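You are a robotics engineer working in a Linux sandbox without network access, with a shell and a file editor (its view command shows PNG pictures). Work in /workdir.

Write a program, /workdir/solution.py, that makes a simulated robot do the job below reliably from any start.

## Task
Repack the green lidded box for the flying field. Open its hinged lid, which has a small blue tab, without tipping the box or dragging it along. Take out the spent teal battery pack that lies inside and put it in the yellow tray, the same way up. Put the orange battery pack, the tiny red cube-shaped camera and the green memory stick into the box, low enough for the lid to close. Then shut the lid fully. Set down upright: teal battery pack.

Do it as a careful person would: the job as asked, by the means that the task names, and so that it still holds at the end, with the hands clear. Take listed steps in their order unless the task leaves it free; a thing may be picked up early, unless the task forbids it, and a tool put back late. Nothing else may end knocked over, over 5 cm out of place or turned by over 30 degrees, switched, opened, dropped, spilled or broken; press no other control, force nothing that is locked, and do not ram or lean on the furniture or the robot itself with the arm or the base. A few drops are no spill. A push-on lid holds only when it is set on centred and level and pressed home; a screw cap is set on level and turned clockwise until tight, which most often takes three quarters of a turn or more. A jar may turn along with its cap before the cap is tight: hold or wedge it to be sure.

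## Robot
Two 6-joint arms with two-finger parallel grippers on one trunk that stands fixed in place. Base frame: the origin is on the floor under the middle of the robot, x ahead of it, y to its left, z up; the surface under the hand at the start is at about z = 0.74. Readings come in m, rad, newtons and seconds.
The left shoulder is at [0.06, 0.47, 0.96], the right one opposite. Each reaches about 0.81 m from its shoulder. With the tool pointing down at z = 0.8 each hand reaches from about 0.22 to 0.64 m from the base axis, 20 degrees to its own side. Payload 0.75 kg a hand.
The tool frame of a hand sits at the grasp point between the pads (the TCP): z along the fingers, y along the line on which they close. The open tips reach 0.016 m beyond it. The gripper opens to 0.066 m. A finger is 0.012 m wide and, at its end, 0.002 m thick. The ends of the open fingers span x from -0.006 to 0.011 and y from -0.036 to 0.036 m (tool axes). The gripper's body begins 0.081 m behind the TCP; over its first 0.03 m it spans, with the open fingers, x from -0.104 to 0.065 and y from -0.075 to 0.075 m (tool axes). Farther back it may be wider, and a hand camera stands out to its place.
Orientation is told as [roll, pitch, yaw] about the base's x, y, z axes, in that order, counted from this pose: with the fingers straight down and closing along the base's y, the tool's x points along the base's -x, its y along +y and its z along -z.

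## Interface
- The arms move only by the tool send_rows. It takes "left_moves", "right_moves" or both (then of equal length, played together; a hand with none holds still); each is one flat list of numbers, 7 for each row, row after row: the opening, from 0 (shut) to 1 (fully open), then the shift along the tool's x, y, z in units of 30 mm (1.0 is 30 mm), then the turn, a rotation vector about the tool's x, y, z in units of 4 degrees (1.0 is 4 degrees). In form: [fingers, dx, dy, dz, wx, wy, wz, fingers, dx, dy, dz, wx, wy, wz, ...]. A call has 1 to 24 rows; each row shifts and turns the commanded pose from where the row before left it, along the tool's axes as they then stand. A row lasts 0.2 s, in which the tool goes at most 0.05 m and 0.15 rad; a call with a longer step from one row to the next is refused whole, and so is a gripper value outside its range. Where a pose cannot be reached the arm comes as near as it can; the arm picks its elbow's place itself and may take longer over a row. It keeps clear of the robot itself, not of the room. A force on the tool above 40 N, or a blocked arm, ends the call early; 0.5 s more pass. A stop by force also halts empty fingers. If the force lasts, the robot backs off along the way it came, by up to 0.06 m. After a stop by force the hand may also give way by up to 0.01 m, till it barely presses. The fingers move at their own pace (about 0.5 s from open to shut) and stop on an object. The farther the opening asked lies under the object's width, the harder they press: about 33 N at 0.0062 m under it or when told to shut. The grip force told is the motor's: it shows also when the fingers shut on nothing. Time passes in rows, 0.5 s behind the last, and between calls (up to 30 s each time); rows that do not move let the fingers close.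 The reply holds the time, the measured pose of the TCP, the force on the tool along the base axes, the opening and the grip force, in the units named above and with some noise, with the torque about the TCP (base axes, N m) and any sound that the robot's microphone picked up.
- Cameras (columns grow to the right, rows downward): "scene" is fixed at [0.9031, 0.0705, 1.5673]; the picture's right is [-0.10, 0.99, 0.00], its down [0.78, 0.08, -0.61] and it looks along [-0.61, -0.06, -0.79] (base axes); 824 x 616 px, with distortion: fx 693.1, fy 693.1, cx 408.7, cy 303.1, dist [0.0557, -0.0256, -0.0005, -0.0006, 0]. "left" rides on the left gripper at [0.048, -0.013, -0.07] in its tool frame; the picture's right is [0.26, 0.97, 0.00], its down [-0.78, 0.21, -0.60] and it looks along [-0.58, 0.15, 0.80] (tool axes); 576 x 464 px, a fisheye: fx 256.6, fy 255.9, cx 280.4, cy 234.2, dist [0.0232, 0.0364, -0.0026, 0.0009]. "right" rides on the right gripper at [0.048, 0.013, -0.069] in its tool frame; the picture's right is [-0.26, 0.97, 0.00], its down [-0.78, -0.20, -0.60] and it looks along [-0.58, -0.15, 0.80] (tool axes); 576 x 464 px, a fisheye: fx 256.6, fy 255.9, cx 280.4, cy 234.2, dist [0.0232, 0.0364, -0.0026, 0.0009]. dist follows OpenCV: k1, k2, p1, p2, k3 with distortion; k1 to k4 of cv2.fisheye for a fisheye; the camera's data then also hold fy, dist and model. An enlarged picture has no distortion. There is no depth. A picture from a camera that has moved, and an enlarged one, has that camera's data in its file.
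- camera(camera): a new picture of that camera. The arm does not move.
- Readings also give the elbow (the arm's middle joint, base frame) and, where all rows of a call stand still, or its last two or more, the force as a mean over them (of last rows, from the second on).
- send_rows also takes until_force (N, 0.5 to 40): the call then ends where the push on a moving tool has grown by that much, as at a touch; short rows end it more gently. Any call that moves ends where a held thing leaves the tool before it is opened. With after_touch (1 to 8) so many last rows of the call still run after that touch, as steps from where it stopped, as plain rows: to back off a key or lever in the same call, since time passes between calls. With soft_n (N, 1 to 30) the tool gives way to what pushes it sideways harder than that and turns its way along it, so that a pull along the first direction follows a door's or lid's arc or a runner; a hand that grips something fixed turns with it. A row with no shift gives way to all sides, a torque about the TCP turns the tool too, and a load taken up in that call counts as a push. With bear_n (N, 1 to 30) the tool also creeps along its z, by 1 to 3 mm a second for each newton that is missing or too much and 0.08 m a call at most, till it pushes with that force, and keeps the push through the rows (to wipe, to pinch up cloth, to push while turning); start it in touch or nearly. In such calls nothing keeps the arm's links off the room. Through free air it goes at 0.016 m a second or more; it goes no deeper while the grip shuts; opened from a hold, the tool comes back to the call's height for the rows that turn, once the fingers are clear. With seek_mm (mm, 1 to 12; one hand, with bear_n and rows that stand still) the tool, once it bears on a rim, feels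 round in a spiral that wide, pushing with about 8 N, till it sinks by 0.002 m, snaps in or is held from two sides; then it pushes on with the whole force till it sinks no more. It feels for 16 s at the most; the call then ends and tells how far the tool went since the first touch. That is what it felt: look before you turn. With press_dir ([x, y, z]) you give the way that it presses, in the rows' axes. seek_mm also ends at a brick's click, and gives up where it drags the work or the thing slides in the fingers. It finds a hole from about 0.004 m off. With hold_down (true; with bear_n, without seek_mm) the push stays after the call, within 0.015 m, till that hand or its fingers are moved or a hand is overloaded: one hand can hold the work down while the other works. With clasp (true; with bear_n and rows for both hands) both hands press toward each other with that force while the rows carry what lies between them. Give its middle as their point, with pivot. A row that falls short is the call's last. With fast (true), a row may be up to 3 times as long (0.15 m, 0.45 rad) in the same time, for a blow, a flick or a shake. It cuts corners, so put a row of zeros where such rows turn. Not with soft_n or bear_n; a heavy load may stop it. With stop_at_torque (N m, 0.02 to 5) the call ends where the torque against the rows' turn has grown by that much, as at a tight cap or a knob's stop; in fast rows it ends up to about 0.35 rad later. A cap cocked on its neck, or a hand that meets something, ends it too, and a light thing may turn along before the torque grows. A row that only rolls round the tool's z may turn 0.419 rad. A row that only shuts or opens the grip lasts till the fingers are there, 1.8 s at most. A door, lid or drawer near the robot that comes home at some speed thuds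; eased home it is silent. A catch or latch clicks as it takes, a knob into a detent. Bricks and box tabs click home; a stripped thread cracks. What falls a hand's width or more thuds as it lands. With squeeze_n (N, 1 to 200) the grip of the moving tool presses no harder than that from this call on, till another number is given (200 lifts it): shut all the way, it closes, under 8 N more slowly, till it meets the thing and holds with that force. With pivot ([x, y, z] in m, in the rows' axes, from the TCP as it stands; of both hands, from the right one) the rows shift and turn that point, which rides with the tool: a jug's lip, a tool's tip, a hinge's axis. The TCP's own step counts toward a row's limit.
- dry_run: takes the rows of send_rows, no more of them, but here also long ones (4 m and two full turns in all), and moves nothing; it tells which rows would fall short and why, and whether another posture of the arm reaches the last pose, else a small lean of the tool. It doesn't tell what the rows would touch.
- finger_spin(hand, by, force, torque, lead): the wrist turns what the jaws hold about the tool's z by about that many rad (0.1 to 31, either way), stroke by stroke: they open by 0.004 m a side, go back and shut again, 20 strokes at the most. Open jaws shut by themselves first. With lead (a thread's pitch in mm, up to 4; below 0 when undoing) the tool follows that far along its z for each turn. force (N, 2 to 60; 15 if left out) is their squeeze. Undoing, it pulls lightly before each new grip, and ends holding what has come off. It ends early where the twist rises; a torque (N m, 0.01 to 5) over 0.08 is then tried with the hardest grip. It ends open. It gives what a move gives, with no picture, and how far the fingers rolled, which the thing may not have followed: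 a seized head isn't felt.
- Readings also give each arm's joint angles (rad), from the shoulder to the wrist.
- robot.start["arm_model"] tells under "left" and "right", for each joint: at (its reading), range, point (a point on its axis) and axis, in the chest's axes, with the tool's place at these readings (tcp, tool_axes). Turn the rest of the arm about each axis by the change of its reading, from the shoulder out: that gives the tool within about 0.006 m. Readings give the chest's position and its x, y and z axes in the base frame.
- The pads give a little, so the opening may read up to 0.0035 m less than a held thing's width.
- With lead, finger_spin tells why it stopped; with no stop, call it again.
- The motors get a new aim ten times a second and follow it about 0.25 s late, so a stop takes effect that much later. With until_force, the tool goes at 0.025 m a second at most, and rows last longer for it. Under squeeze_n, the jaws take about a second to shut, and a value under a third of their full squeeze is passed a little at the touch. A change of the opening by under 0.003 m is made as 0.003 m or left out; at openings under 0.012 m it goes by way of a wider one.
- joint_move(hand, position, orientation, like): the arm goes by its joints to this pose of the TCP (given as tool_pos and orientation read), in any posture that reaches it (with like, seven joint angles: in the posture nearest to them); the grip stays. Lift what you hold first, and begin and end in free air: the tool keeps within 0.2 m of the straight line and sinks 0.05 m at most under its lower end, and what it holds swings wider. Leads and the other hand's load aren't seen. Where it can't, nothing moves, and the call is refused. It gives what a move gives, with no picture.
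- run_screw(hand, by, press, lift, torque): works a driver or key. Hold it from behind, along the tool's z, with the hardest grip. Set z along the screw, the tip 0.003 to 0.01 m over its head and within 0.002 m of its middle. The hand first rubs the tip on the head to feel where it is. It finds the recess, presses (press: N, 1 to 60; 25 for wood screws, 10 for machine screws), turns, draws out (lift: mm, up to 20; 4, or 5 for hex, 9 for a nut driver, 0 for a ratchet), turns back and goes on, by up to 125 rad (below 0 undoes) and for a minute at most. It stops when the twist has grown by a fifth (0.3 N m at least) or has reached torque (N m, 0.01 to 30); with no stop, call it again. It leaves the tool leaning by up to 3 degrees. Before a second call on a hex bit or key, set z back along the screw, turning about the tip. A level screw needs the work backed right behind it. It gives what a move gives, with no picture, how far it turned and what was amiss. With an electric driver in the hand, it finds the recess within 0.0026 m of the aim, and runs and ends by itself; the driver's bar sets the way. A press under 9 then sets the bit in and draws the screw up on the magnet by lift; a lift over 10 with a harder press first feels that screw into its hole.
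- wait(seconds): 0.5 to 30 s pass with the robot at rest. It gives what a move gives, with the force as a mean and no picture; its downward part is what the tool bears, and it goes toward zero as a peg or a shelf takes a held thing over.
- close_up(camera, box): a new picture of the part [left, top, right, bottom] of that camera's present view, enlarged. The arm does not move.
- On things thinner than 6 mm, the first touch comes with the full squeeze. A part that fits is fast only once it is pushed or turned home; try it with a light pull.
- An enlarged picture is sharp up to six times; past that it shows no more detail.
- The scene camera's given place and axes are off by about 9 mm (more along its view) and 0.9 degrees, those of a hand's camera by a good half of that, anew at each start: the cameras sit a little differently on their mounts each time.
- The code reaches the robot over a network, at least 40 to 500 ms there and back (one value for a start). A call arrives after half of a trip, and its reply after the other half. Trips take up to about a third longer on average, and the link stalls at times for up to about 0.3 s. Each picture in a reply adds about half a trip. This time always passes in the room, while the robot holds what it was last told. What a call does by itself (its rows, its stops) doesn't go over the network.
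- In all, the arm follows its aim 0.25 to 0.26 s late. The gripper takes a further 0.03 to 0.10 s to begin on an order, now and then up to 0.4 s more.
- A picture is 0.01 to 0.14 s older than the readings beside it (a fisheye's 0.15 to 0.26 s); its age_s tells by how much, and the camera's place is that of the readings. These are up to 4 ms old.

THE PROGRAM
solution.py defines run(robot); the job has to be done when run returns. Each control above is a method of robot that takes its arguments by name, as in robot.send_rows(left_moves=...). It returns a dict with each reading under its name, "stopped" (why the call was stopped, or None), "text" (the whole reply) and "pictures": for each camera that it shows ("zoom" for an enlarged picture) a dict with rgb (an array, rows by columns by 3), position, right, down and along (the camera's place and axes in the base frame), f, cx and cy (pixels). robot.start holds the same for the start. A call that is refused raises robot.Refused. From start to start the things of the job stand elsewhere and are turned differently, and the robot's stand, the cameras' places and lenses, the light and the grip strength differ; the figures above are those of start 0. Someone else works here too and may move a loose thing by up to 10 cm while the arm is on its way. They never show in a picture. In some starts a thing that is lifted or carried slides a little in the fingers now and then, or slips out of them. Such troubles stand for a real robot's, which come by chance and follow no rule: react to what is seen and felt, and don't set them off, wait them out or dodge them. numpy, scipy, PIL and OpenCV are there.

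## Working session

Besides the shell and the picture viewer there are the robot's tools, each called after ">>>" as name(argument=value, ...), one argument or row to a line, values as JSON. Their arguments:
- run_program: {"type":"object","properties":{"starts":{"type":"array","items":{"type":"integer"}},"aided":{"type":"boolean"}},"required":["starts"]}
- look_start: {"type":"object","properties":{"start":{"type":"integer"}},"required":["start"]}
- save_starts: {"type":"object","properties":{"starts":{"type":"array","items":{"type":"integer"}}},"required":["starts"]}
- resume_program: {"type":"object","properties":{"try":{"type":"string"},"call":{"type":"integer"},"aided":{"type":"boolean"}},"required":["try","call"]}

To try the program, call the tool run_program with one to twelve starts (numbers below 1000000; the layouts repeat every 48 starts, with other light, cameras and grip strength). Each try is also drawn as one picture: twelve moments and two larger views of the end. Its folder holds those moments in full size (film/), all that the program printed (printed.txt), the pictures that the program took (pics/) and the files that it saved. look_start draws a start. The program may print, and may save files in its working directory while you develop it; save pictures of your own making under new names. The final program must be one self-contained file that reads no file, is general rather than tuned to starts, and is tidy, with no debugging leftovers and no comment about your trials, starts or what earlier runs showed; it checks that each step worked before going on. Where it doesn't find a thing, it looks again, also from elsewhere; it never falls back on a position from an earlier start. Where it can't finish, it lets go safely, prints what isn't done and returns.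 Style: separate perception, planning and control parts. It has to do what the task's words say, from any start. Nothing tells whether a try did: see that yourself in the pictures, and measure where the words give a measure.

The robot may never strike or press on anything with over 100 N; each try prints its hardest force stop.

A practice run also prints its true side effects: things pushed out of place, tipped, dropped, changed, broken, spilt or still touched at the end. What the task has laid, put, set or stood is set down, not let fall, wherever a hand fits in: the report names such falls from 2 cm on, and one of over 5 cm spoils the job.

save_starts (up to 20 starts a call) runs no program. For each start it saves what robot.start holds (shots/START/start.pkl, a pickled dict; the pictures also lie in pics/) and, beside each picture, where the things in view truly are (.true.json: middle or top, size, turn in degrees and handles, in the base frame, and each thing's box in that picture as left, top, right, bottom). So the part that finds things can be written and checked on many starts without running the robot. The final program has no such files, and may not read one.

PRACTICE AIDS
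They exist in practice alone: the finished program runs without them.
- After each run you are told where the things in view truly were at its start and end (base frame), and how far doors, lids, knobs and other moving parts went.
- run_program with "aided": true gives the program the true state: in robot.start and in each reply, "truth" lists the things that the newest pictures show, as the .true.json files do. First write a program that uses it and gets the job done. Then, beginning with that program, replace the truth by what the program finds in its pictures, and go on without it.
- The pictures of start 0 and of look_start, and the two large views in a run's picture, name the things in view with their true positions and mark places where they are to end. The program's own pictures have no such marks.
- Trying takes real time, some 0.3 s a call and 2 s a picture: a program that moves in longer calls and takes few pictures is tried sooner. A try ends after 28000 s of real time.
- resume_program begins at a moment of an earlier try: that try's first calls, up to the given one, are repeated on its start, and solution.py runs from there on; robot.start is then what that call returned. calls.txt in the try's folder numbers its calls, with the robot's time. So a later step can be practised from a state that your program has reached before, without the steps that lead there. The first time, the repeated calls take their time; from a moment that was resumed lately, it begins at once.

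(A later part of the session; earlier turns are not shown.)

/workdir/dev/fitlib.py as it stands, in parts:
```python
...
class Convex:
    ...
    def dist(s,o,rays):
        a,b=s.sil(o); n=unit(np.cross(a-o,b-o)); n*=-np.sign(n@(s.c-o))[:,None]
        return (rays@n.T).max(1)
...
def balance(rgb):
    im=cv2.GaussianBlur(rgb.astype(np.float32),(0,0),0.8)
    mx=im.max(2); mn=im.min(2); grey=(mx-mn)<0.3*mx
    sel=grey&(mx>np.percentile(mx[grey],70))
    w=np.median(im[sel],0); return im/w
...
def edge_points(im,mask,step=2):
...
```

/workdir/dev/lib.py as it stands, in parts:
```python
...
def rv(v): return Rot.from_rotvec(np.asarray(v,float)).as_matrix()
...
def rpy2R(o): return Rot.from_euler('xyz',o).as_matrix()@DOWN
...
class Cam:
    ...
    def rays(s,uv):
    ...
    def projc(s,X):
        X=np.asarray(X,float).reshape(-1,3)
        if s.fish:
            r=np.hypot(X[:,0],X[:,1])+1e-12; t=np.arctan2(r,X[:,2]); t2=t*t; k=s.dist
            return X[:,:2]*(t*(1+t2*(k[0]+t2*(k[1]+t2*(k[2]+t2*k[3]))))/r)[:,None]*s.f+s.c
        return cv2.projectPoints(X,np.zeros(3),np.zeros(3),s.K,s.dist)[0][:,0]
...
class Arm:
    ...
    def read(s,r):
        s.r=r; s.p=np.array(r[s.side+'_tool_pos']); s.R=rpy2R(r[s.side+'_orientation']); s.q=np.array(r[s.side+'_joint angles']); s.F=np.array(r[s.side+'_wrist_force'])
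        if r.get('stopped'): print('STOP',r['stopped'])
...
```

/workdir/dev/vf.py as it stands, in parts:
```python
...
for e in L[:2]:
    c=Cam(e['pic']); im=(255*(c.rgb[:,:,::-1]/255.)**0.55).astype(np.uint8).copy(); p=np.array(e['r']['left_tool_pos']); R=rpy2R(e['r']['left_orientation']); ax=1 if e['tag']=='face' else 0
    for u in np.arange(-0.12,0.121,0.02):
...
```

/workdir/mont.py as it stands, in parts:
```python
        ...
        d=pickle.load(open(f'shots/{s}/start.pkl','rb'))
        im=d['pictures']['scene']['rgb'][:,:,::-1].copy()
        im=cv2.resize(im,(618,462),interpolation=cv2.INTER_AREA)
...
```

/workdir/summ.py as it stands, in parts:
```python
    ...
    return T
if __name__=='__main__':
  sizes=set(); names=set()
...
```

View /workdir/v/a.png

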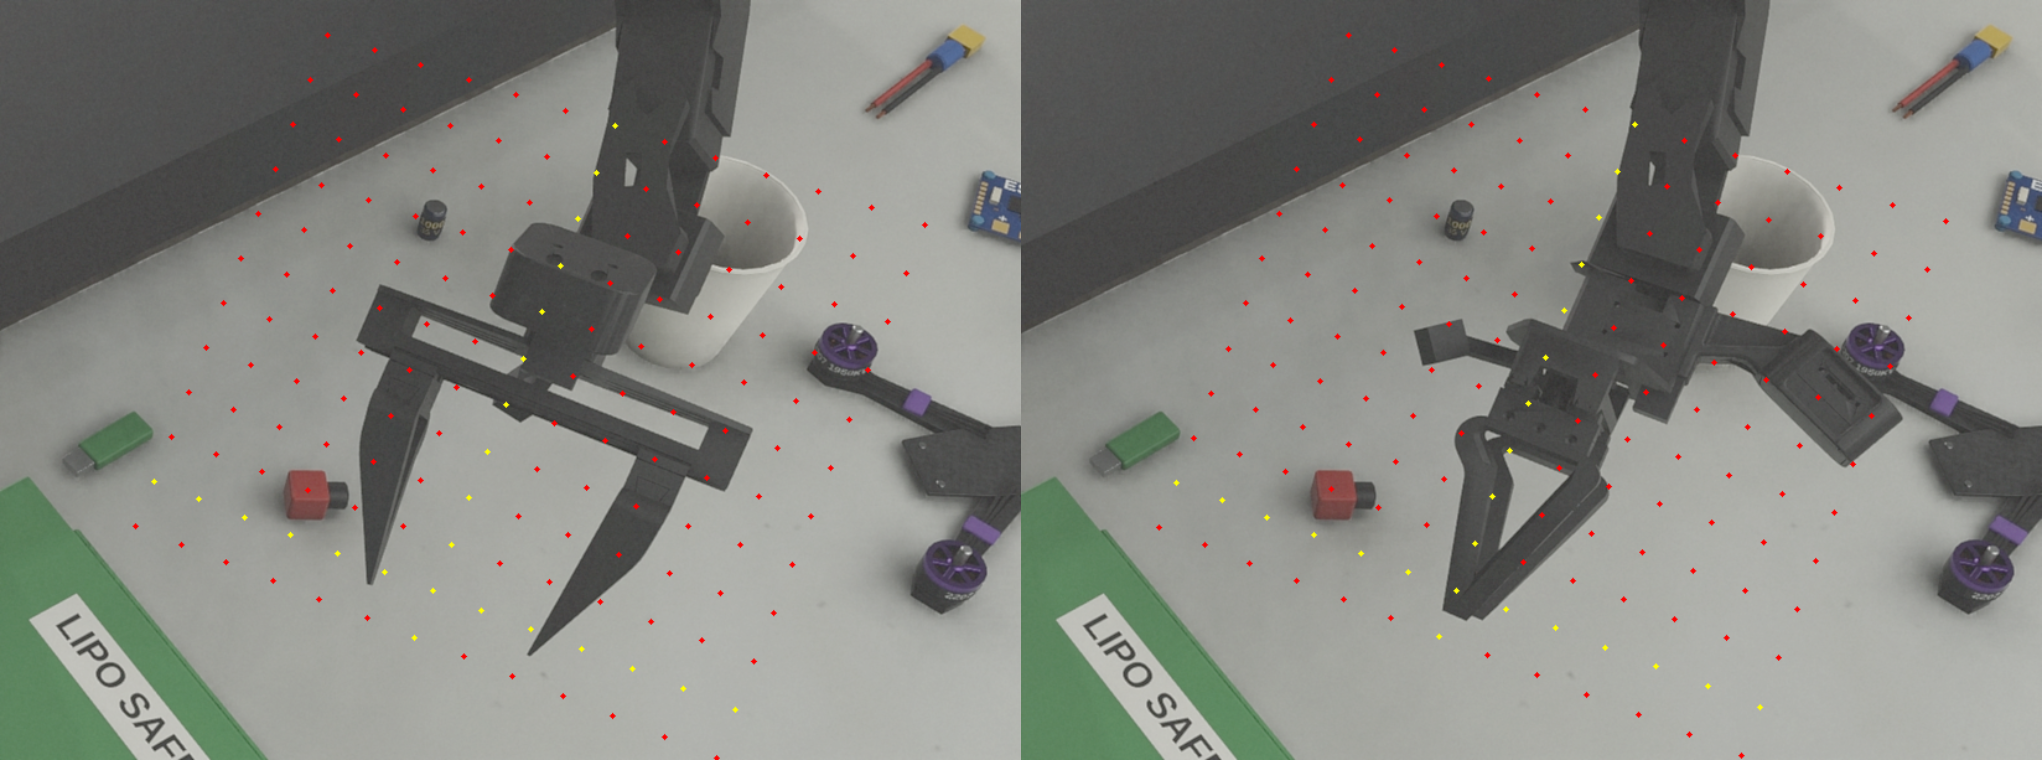

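```bash
cd /workdir/dev; cat > fing.py <<'E'
from fitlib import *
np.set_printoptions(suppress=True,linewidth=200)
def fingers(g,w):
    xa,xb,th,yi,sa,sb,so,si=g; L=0.04; out=[]
    for s in(-1,1):
        V=[[x,s*(w/2+y),0.016] for x in(xa,xb) for y in(yi,yi+th)]+[[x,s*(w/2+y),0.016-L] for x in(xa+sa*L,xb-sb*L) for y in(yi+si*L,yi+th+so*L)]
        out.append(Convex(V))
    return out
g0=np.array([0.0085,-0.003,0.002,0.0,0.33,0.36,0.45,0.1])
def getdata(pic,r,side):
    c=Cam(pic); p=np.array(r[side+'_tool_pos']); R=rpy2R(r[side+'_orientation']); w=r[side+'_width']
    o=R.T@(c.p-p); Rc=R.T@c.R
    im=balance(c.rgb); v=im.max(2)
    tips=c.projc((np.array([[0.003,s*w/2,0.016] for s in(-1,1)])-o)@Rc); rad=c.f[0]*0.15
    Ps=[]
    for t,s in zip(tips,(-1,1)):
        seed=c.projc((np.array([[0.005,s*(w/2+0.004),0.0]])-o)@Rc)[0]
        m=v<0.42; yy,xx=np.mgrid[:v.shape[0],:v.shape[1]]; m&=np.hypot(xx-t[0],yy-t[1])<rad*1.7
        lab,n=ndi.label(m)
        if n==0: return None
        m=lab==1+np.argmax(np.bincount(lab.ravel())[1:])
        P,co=edge_points(im,m,step=max(1,int(c.f[0]/256))); ok=(co.min(1)>0.55)&(np.linalg.norm(P-t,axis=1)<rad*1.3)
        if ok.sum()<60 or ok.sum()<0.9*(np.linalg.norm(P-t,axis=1)<rad*1.3).sum(): continue
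        Ps.append(P[ok])
    if not Ps: return None
    return dict(o=o,rays=c.rays(np.vstack(Ps))@Rc.T,w=w,n=len(Ps))
def res(x,G,g,cache={}):
    out=[]
    for d in G:
        k=(g.tobytes(),round(d['w'],4))
        if k not in cache: cache[k]=fingers(g,d['w'])
        out.append(np.min([m.dist(d['o']+x[:3],d['rays']@rv(x[3:]).T) for m in cache[k]],0)*256/np.sqrt(len(G)))
    return np.concatenate(out)
sg=np.r_[[.003]*3,[.005]*3]
def fit(G,g,x=None):
    for sc in ([8,3,1,.5] if x is None else [.5]):
        x=least_squares(lambda x:np.r_[res(x,G,g),x/sg],np.zeros(6) if x is None else x,loss='cauchy',f_scale=sc*2,x_scale=sg).x
    return x
if __name__=='__main__':
  groups={}
  for s in range(48):
    st=pickle.load(open(f'../shots/{s}/start.pkl','rb'))
    for side in('left','right'):
        d=getdata(st['pictures'][side],st,side)
        if d: groups.setdefault((s,side),[]).append(d)
  for s,f in [(0,'005_start0'),(6,'005_start6'),(13,'005_start13'),(40,'008_start40')]:
    for e in pickle.load(open(f'../runs/{f}/log.pkl','rb'))['log']:
        if e['tag'] in('face','side','z0','full0','z0.3','full0.3'): continue
        d=getdata(e['pic'],e['r'],e['side'])
        if d: groups.setdefault((s,e['side']),[]).append(d)
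  print(len(groups),sum(1 for G in groups.values() if sum(d['n'] for d in G)>1))
  g=g0.copy(); X={k:fit(G,g) for k,G in groups.items()}
  for it in range(8):
    n=len(g); A=np.zeros((n,n));B=np.zeros(n)
    for k,G in groups.items():
        x=X[k]=fit(G,g,X[k]); r=res(x,G,g); w=1/(1+r**2)
        Jg=np.array([(res(x,G,g+np.eye(n)[i]*1e-5)-r)/1e-5 for i in range(n)]).T; Jx=np.array([(res(x+np.eye(6)[i]*1e-5,G,g)-r)/1e-5 for i in range(6)]).T
        H=Jx.T@(w[:,None]*Jx)+np.diag(1/sg**2); C=Jg.T@(w[:,None]*Jx)
        A+=Jg.T@(w[:,None]*Jg)-C@np.linalg.solve(H,C.T); B+=Jg.T@(w*r)-C@np.linalg.solve(H,Jx.T@(w*r)+x/sg**2)
    P=np.diag([1e6]*4+[1e2]*4); g=g-np.linalg.solve(A+P,B+P@(g-g0))
  print(np.round(g*1000,2))
  XX=np.array(list(X.values())); print(XX.mean(0)*1000,XX.std(0)*1000)
  for k,G in groups.items():
    if k[0] in(0,6,13,40): print(k,len(G),np.round(X[k][:3]*1000,1),np.round(np.degrees(X[k][3:]),2),np.round(np.median(abs(res(X[k],G,g)))*np.sqrt(len(G)),2))
E
time python3 fing.py
```

```text
65 11Traceback (most recent call last):
  File "/workdir/dev/fing.py", line 56, in <module>
    x=X[k]=fit(G,g,X[k]); r=res(x,G,g); w=1/(1+r**2)
           ~~~^^^^^^^^^^
  File "/workdir/dev/fing.py", line 37, in fit
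    x=least_squares(lambda x:np.r_[res(x,G,g),x/sg],np.zeros(6) if x is None else x,loss='cauchy',f_scale=sc*2,x_scale=sg).x
      ~~~~~~~~~~~~~^^^^^^^^^^^^^^^^^^^^^^^^^^^^^^^^^^^^^^^^^^^^^^^^^^^^^^^^^^^^^^^^^^^^^^^^^^^^^^^^^^^^^^^^^^^^^^^^^^^^^^^
    return func(*args, **kwargs)
    result = trf(vector_fun.fun, vector_fun.jac, x0, f0, J0, lb, ub, ftol, xtol,
                 gtol, max_nfev, x_scale, loss_function, tr_solver,
                 tr_options.copy(), verbose, callback=callback_wrapped)
    return trf_no_bounds(
        fun, jac, x0, f0, J0, ftol, xtol, gtol, max_nfev, x_scale,
        loss_function, tr_solver, tr_options, verbose, callback=callback)
    f_new = fun(x_new)
    self._update_fun()
    ~~~~~~~~~~~~~~~~^^
    self.f = self.fun_wrapped(xp_copy(self.x))
             ~~~~~~~~~~~~~~~~^^^^^^^^^^^^^^^^^
    return np.atleast_1d(self.fun(x))
                         ~~~~~~~~^^^
    return self.f(x, *self.args, **self.kwargs)
           ~~~~~~^^^^^^^^^^^^^^^^^^^^^^^^^^^^^^
  File "/workdir/dev/fing.py", line 37, in <lambda>
    x=least_squares(lambda x:np.r_[res(x,G,g),x/sg],np.zeros(6) if x is None else x,loss='cauchy',f_scale=sc*2,x_scale=sg).x
                                   ~~~^^^^^^^
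  File "/workdir/dev/fing.py", line 32, in res
    out.append(np.min([m.dist(d['o']+x[:3],d['rays']@rv(x[3:]).T) for m in cache[k]],0)*256/np.sqrt(len(G)))
                       ~~~~~~^^^^^^^^^^^^^^^^^^^^^^^^^^^^^^^^^^^^
  File "/workdir/dev/fitlib.py", line 19, in dist
    return (rays@n.T).max(1)
           ~~~~~~~~~~~~~~^^^
    return umr_maximum(a, axis, None, out, keepdims, initial, where)
ValueError: zero-size array to reduction operation maximum which has no identity

real	0m22.802s
user	0m21.068s
sys	0m1.221s
```

```bash
cd /workdir/dev; python3 - <<'E'
s=open('fing.py').read()
a=s.index("def fit(G"); b=s.index("if __name__")
s=s[:a]+'''def fit(G,g,x=None):
    scs=[10,10,6,4,3,2,1,1,1] if x is None else [1,1,1]
    x=np.zeros(6) if x is None else x
    for sc in scs:
        r=res(x,G,g); w=1/(1+(r*np.sqrt(len(G))/sc)**2)/sc; Jx=np.array([(res(x+np.eye(6)[i]*1e-5,G,g)-r)/1e-5 for i in range(6)]).T
        x=x-np.linalg.solve(Jx.T@(w[:,None]*Jx)+np.diag(1/sg**2),Jx.T@(w*r)+x/sg**2)
    return x
'''+s[b:]
s=s.replace("  for it in range(8):","  groups={k:G for k,G in groups.items() if np.median(abs(res(X[k],G,g)))*np.sqrt(len(G))<0.6}; X={k:X[k] for k in groups}; print(len(X))\n  for it in range(8):")
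s=s.replace("w=1/(1+r**2)","w=1/(1+r**2*len(G))")
open('fing.py','w').write(s)
E
time python3 fing.py 2>&1 | tail -20
```

```text
65 11
16
[  9.14  -1.32   1.43  -2.06 202.16 295.83 485.53  55.59]
[-1.30234491 -4.14090309  0.10150281  1.31081378 -0.29905141  0.4591161 ] [2.55158565 4.62540667 5.94466129 2.09076042 1.32056996 1.32922218]
real	0m12.769s
user	0m11.875s
sys	0m0.868s
```

```bash
cd /workdir/dev; cat > vf2.py <<'E'
from fing import *
L=pickle.load(open('../runs/008_start40/log.pkl','rb'))['log']+pickle.load(open('../runs/005_start0/log.pkl','rb'))['log']
ims=[]
for i in [2,5,10+5,10+18]:
    e=L[i]; d=getdata(e['pic'],e['r'],e['side']); x=fit([d],g0); print(e['tag'],d['w'],d['n'],np.round(x*1000,1),np.median(abs(res(x,[d],g0))))
    c=Cam(e['pic']); Rc=rpy2R(e['r'][e['side']+'_orientation']).T@c.R
    k=3 if c.fish else 1.5; im=cv2.resize(c.rgb[:,:,::-1],None,fx=k,fy=k,interpolation=cv2.INTER_CUBIC)
    for m in fingers(g0,d['w']):
        for a,b in zip(*m.sil(d['o']+x[:3])):
            P=c.projc((np.linspace(a,b,8)-d['o']-x[:3])@rv(x[3:])@Rc); cv2.polylines(im,[np.int32((P+.5)*k)],False,(0,255,0))
    for P in c.projc(d['rays']@Rc): cv2.circle(im,tuple(np.int32((P+.5)*k)),1,(0,0,255),-1)
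    ims.append(im[380:780,430:1330] if c.fish else cv2.resize(im,(900,400)))
cv2.imwrite('../v/a.png',np.vstack([np.hstack(ims[:2]),np.hstack(ims[2:])]))
E
python3 vf2.py
```

```text
full1 0.066 2 [  2.5   6.4  -0.2   3.4 -11.9 -11.8] 1.3239880524936607
z0.6 0.04 2 [  3.1   6.4  -0.7   4.1 -14.8 -11.6] 1.1454583161261946Traceback (most recent call last):
  File "/workdir/dev/vf2.py", line 5, in <module>
    e=L[i]; d=getdata(e['pic'],e['r'],e['side']); x=fit([d],g0); print(e['tag'],d['w'],d['n'],np.round(x*1000,1),np.median(abs(res(x,[d],g0))))
                                                    ~~~^^^^^^^^
  File "/workdir/dev/fing.py", line 39, in fit
    r=res(x,G,g); w=1/(1+(r*np.sqrt(len(G))/sc)**2)/sc; Jx=np.array([(res(x+np.eye(6)[i]*1e-5,G,g)-r)/1e-5 for i in range(6)]).T
  File "/workdir/dev/fing.py", line 30, in res
    k=(g.tobytes(),round(d['w'],4))
                         ~^^^^^
TypeError: 'NoneType' object is not subscriptable
```

View /workdir/v/a.png

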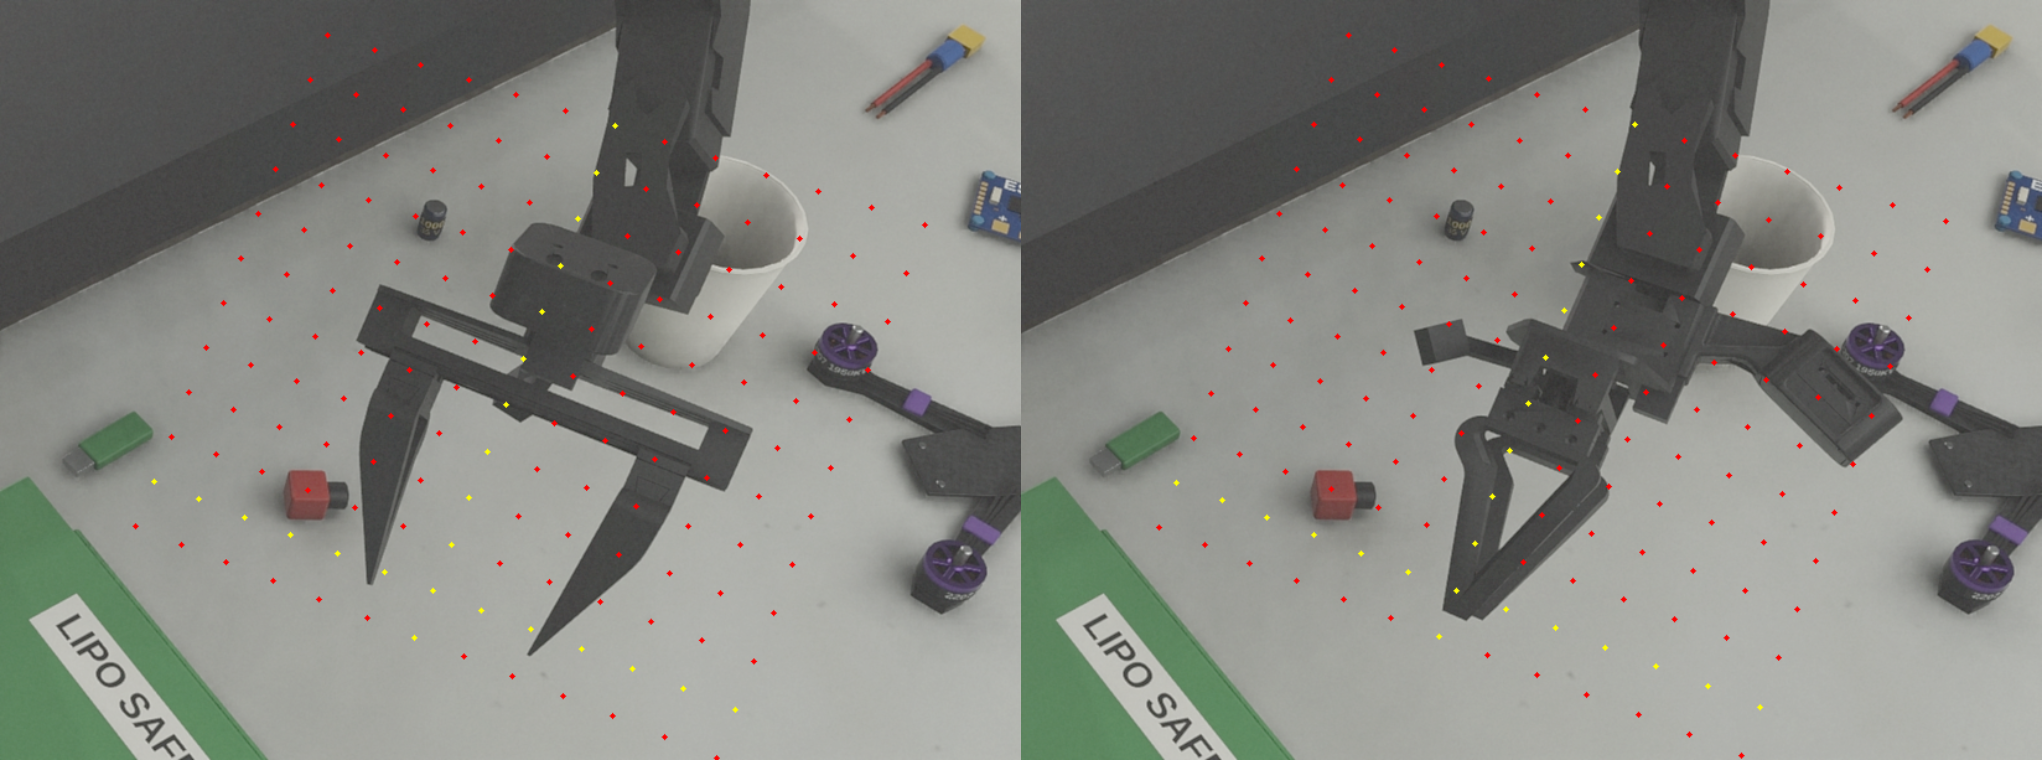

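```bash
cd /workdir/dev; sed -i 's/^g0=.*/g0=np.array([0.009,-0.0015,0.0015,0.0,0.21,0.30,0.48,0.06])/; s/np.sqrt(len(G))<0.6/np.sqrt(len(G))<1.0/' fing.py; time python3 fing.py 2>&1 | tail -20; sed -i 's/for i in \[2,5,10+5,10+18\]/for i in [2,5,10+3,10+13]/' vf2.py; python3 vf2.py
```

```text
65 11
46
[  8.86  -1.1    1.35  -0.94 221.18 339.4  391.65  83.76]
[-0.02957638 -1.30225844 -0.78381337  0.71079753 -0.12320876 -0.18084371] [4.28959327 3.58966766 7.06038811 3.17118179 1.57290755 2.45152772]
(0, 'right') 8 [-3.4 -3.7 -0.6] [ 0.04 -0.07  0.02] 0.51
(6, 'left') 6 [ 2.3 -1.2 -0.3] [ 0.18  0.07 -0.39] 0.49
(6, 'right') 7 [ 9.  -0.1 -0.3] [-0.16  0.02  0.2 ] 0.44
(13, 'right') 7 [ 3.5  0.6 -1.2] [ 0.   -0.04 -0.01] 0.41
(40, 'left') 4 [ 0.9  6.7 -0.2] [-0.11 -0.17 -0.43] 0.23
full1 0.066 2 [ 2.8  6.9 -2.4  0.6 -8.2 -6.1] 0.4448687119371418
z0.6 0.04 2 [  3.2   6.6  -2.6   1.6 -11.1  -6.6] 0.3744866610518846
[-0.2, -0.2, 0.15] 0.066 2 [-2.1 -3.2 -1.6  0.5 -5.4  0.2] 0.3601132306960565
[-0.2, 0.05, 0.2] 0.066 1 [ 1.5 -2.8 -8.   8.  -9.4 -2.1] 0.4231573273469691
real	0m14.514s
user	0m13.781s
sys	0m0.831s
```

```bash
cd /workdir; ls; ls dev runs; cat dev/lib.py; cat solution.py
```

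```text
dev
mont.py
pics
runs
shots
solution.py
start0
summ.py
v
dev:
__pycache__
cal.py
chk.py
fing.py
fitlib.py
geo.py
kin.py
lib.py
vf.py
vf2.py
x005.pkl

runs:
004_start0
005_start0
005_start13
005_start6
006_start0
007_start0
008_start40
009_start40
import numpy as np, cv2, pickle
from scipy.spatial.transform import Rotation as Rot
DOWN=np.diag([-1.,1.,-1.])
def rv(v): return Rot.from_rotvec(np.asarray(v,float)).as_matrix()
def vr(R): return Rot.from_matrix(R).as_rotvec()
def rpy2R(o): return Rot.from_euler('xyz',o).as_matrix()@DOWN
def R2rpy(R): return Rot.from_matrix(R@DOWN).as_euler('xyz')
def Rz(a): return rv([0,0,a])
def Rx(a): return rv([a,0,0])
def Ry(a): return rv([0,a,0])
D=np.radians
def unit(v): v=np.asarray(v,float); return v/np.linalg.norm(v,axis=-1,keepdims=True)
class Cam:
    def __init__(s,p):
        s.p=np.array(p['position'],float); R=np.array([p['right'],p['down'],p['along']],float).T
        u,_,vt=np.linalg.svd(R); s.R=u@vt
        s.f=np.array([p['f'],p.get('fy',p['f'])]); s.c=np.array([p['cx'],p['cy']])
        s.dist=np.array(p.get('dist',[0]*5),float); s.fish=p.get('model')=='fisheye'; s.rgb=p.get('rgb')
        s.K=np.array([[s.f[0],0,s.c[0]],[0,s.f[1],s.c[1]],[0,0,1]])
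    def rays(s,uv):
        uv=np.asarray(uv,float).reshape(-1,2)
        if s.fish:
            m=(uv-s.c)/s.f; td=np.linalg.norm(m,axis=1)+1e-12; t=td.copy(); k=s.dist
            for _ in range(8):
                t2=t*t; t-= (t*(1+t2*(k[0]+t2*(k[1]+t2*(k[2]+t2*k[3]))))-td)/(1+t2*(3*k[0]+t2*(5*k[1]+t2*(7*k[2]+t2*9*k[3]))))
            return np.c_[m*(np.sin(t)/td)[:,None],np.cos(t)]
        m=cv2.undistortPoints(uv[:,None],s.K,s.dist)[:,0]
        return unit(np.c_[m,np.ones(len(m))])
    def projc(s,X):
        X=np.asarray(X,float).reshape(-1,3)
        if s.fish:
            r=np.hypot(X[:,0],X[:,1])+1e-12; t=np.arctan2(r,X[:,2]); t2=t*t; k=s.dist
            return X[:,:2]*(t*(1+t2*(k[0]+t2*(k[1]+t2*(k[2]+t2*k[3]))))/r)[:,None]*s.f+s.c
        return cv2.projectPoints(X,np.zeros(3),np.zeros(3),s.K,s.dist)[0][:,0]
    def proj(s,X): return s.projc((np.asarray(X,float).reshape(-1,3)-s.p)@s.R)
    def onplane(s,uv,z):
        r=s.rays(uv)@s.R.T; return s.p+r*((z-s.p[2])/r[:,2])[:,None]
class Arm:
    def __init__(s,robot,side,r=None):
        s.robot=robot; s.side=side; s.read(r or robot.start); s.Rc=s.R.copy(); s.pc=s.p.copy(); s.grip=s.r[side+'_width']/0.066 if s.r[side+'_grip_force']<3 else 0.
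    def read(s,r):
        s.r=r; s.p=np.array(r[s.side+'_tool_pos']); s.R=rpy2R(r[s.side+'_orientation']); s.q=np.array(r[s.side+'_joint angles']); s.F=np.array(r[s.side+'_wrist_force'])
        if r.get('stopped'): print('STOP',r['stopped'])
    def path(s,poses,step=0.03,rot=0.12,grip=None,**kw):
        """poses: commanded poses"""
        if grip is not None: s.grip=grip
        rows=[]
        for p,R in poses:
            dp=p-s.pc; w=vr(s.Rc.T@R); n=max(1,int(np.ceil(max(np.linalg.norm(dp)/step,np.linalg.norm(w)/rot))))
            for i in range(n):
                rows.append([min(1,max(0,s.grip)),*(s.Rc.T@dp/n/0.03),*(w/n/D(4))]); s.Rc=s.Rc@rv(w/n)
            s.pc=np.array(p,float)
        for i in range(0,len(rows),24):
            s.read(s.robot.send_rows(**{s.side+'_moves':[float(x) for r in rows[i:i+24] for x in r]},**kw))
            if s.r['stopped']: break
        return s.r
    def go(s,p,R=None,fix=1,**kw):
        p=np.array(p,float); R=s.R if R is None else R
        for i in range(fix+1):
            s.path([(s.pc+p-s.p, R@s.R.T@s.Rc)],**kw)
            if s.r['stopped']: break
    def hold(s,grip,n=3,**kw):
        s.grip=grip; s.read(s.robot.send_rows(**{s.side+'_moves':[grip,0,0,0,0,0,0]*n},**kw))
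    def show(s,tag=''):
        print(tag,'t',s.r['t'],'p',s.p,'off',np.round((s.p-s.pc)*1000,1),'rot',np.round(np.degrees(vr(s.R@s.Rc.T)),1),'F',s.F,'w',s.r[s.side+'_width'],s.r[s.side+'_grip_force'],{k:v for k,v in s.r.items() if 'sound' in k or 'hear' in k})
import sys; sys.path.insert(0,'/workdir/dev')
from lib import *
def run(robot):
    log=[]; sc=Cam(robot.start['pictures']['scene'])
    A={s:Arm(robot,s) for s in('right','left')}
    def zoom(a,cam,box,tag):
        r=robot.close_up(camera=cam,box=[int(x) for x in box]) if box is not None else robot.camera(camera=cam)
        log.append(dict(side=a.side,r={k:v for k,v in a.r.items() if k!='pictures'},pic=r['pictures']['zoom' if box is not None else cam],tag=tag))
    A['right'].go([0.25,-0.35,1.05],DOWN,fix=0)
    l=A['left']; p=np.array([0.47,0.0,0.9]); v=unit(p-sc.p)
    z=unit(np.array([0,0,-1])-v*(v@[0,0,-1])); print(v,z)
    for tag,x in [('face',-v),('side',np.cross(v,z)),]:
        R=np.c_[x,np.cross(z,x),z]
        if tag=='face': R=np.c_[v,np.cross(z,v),z]
        l.go(p+[0,0,0.08],R,fix=0); l.go(p,R); l.show(tag)
        c=sc.proj(l.p-0.09*l.R[:,2])[0]; zoom(l,'scene',[max(0,c[0]-125),max(0,c[1]-125),min(823,c[0]+125),min(615,c[1]+125)],tag)
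    pickle.dump(dict(log=log,start=robot.start),open('log.pkl','wb'))
```

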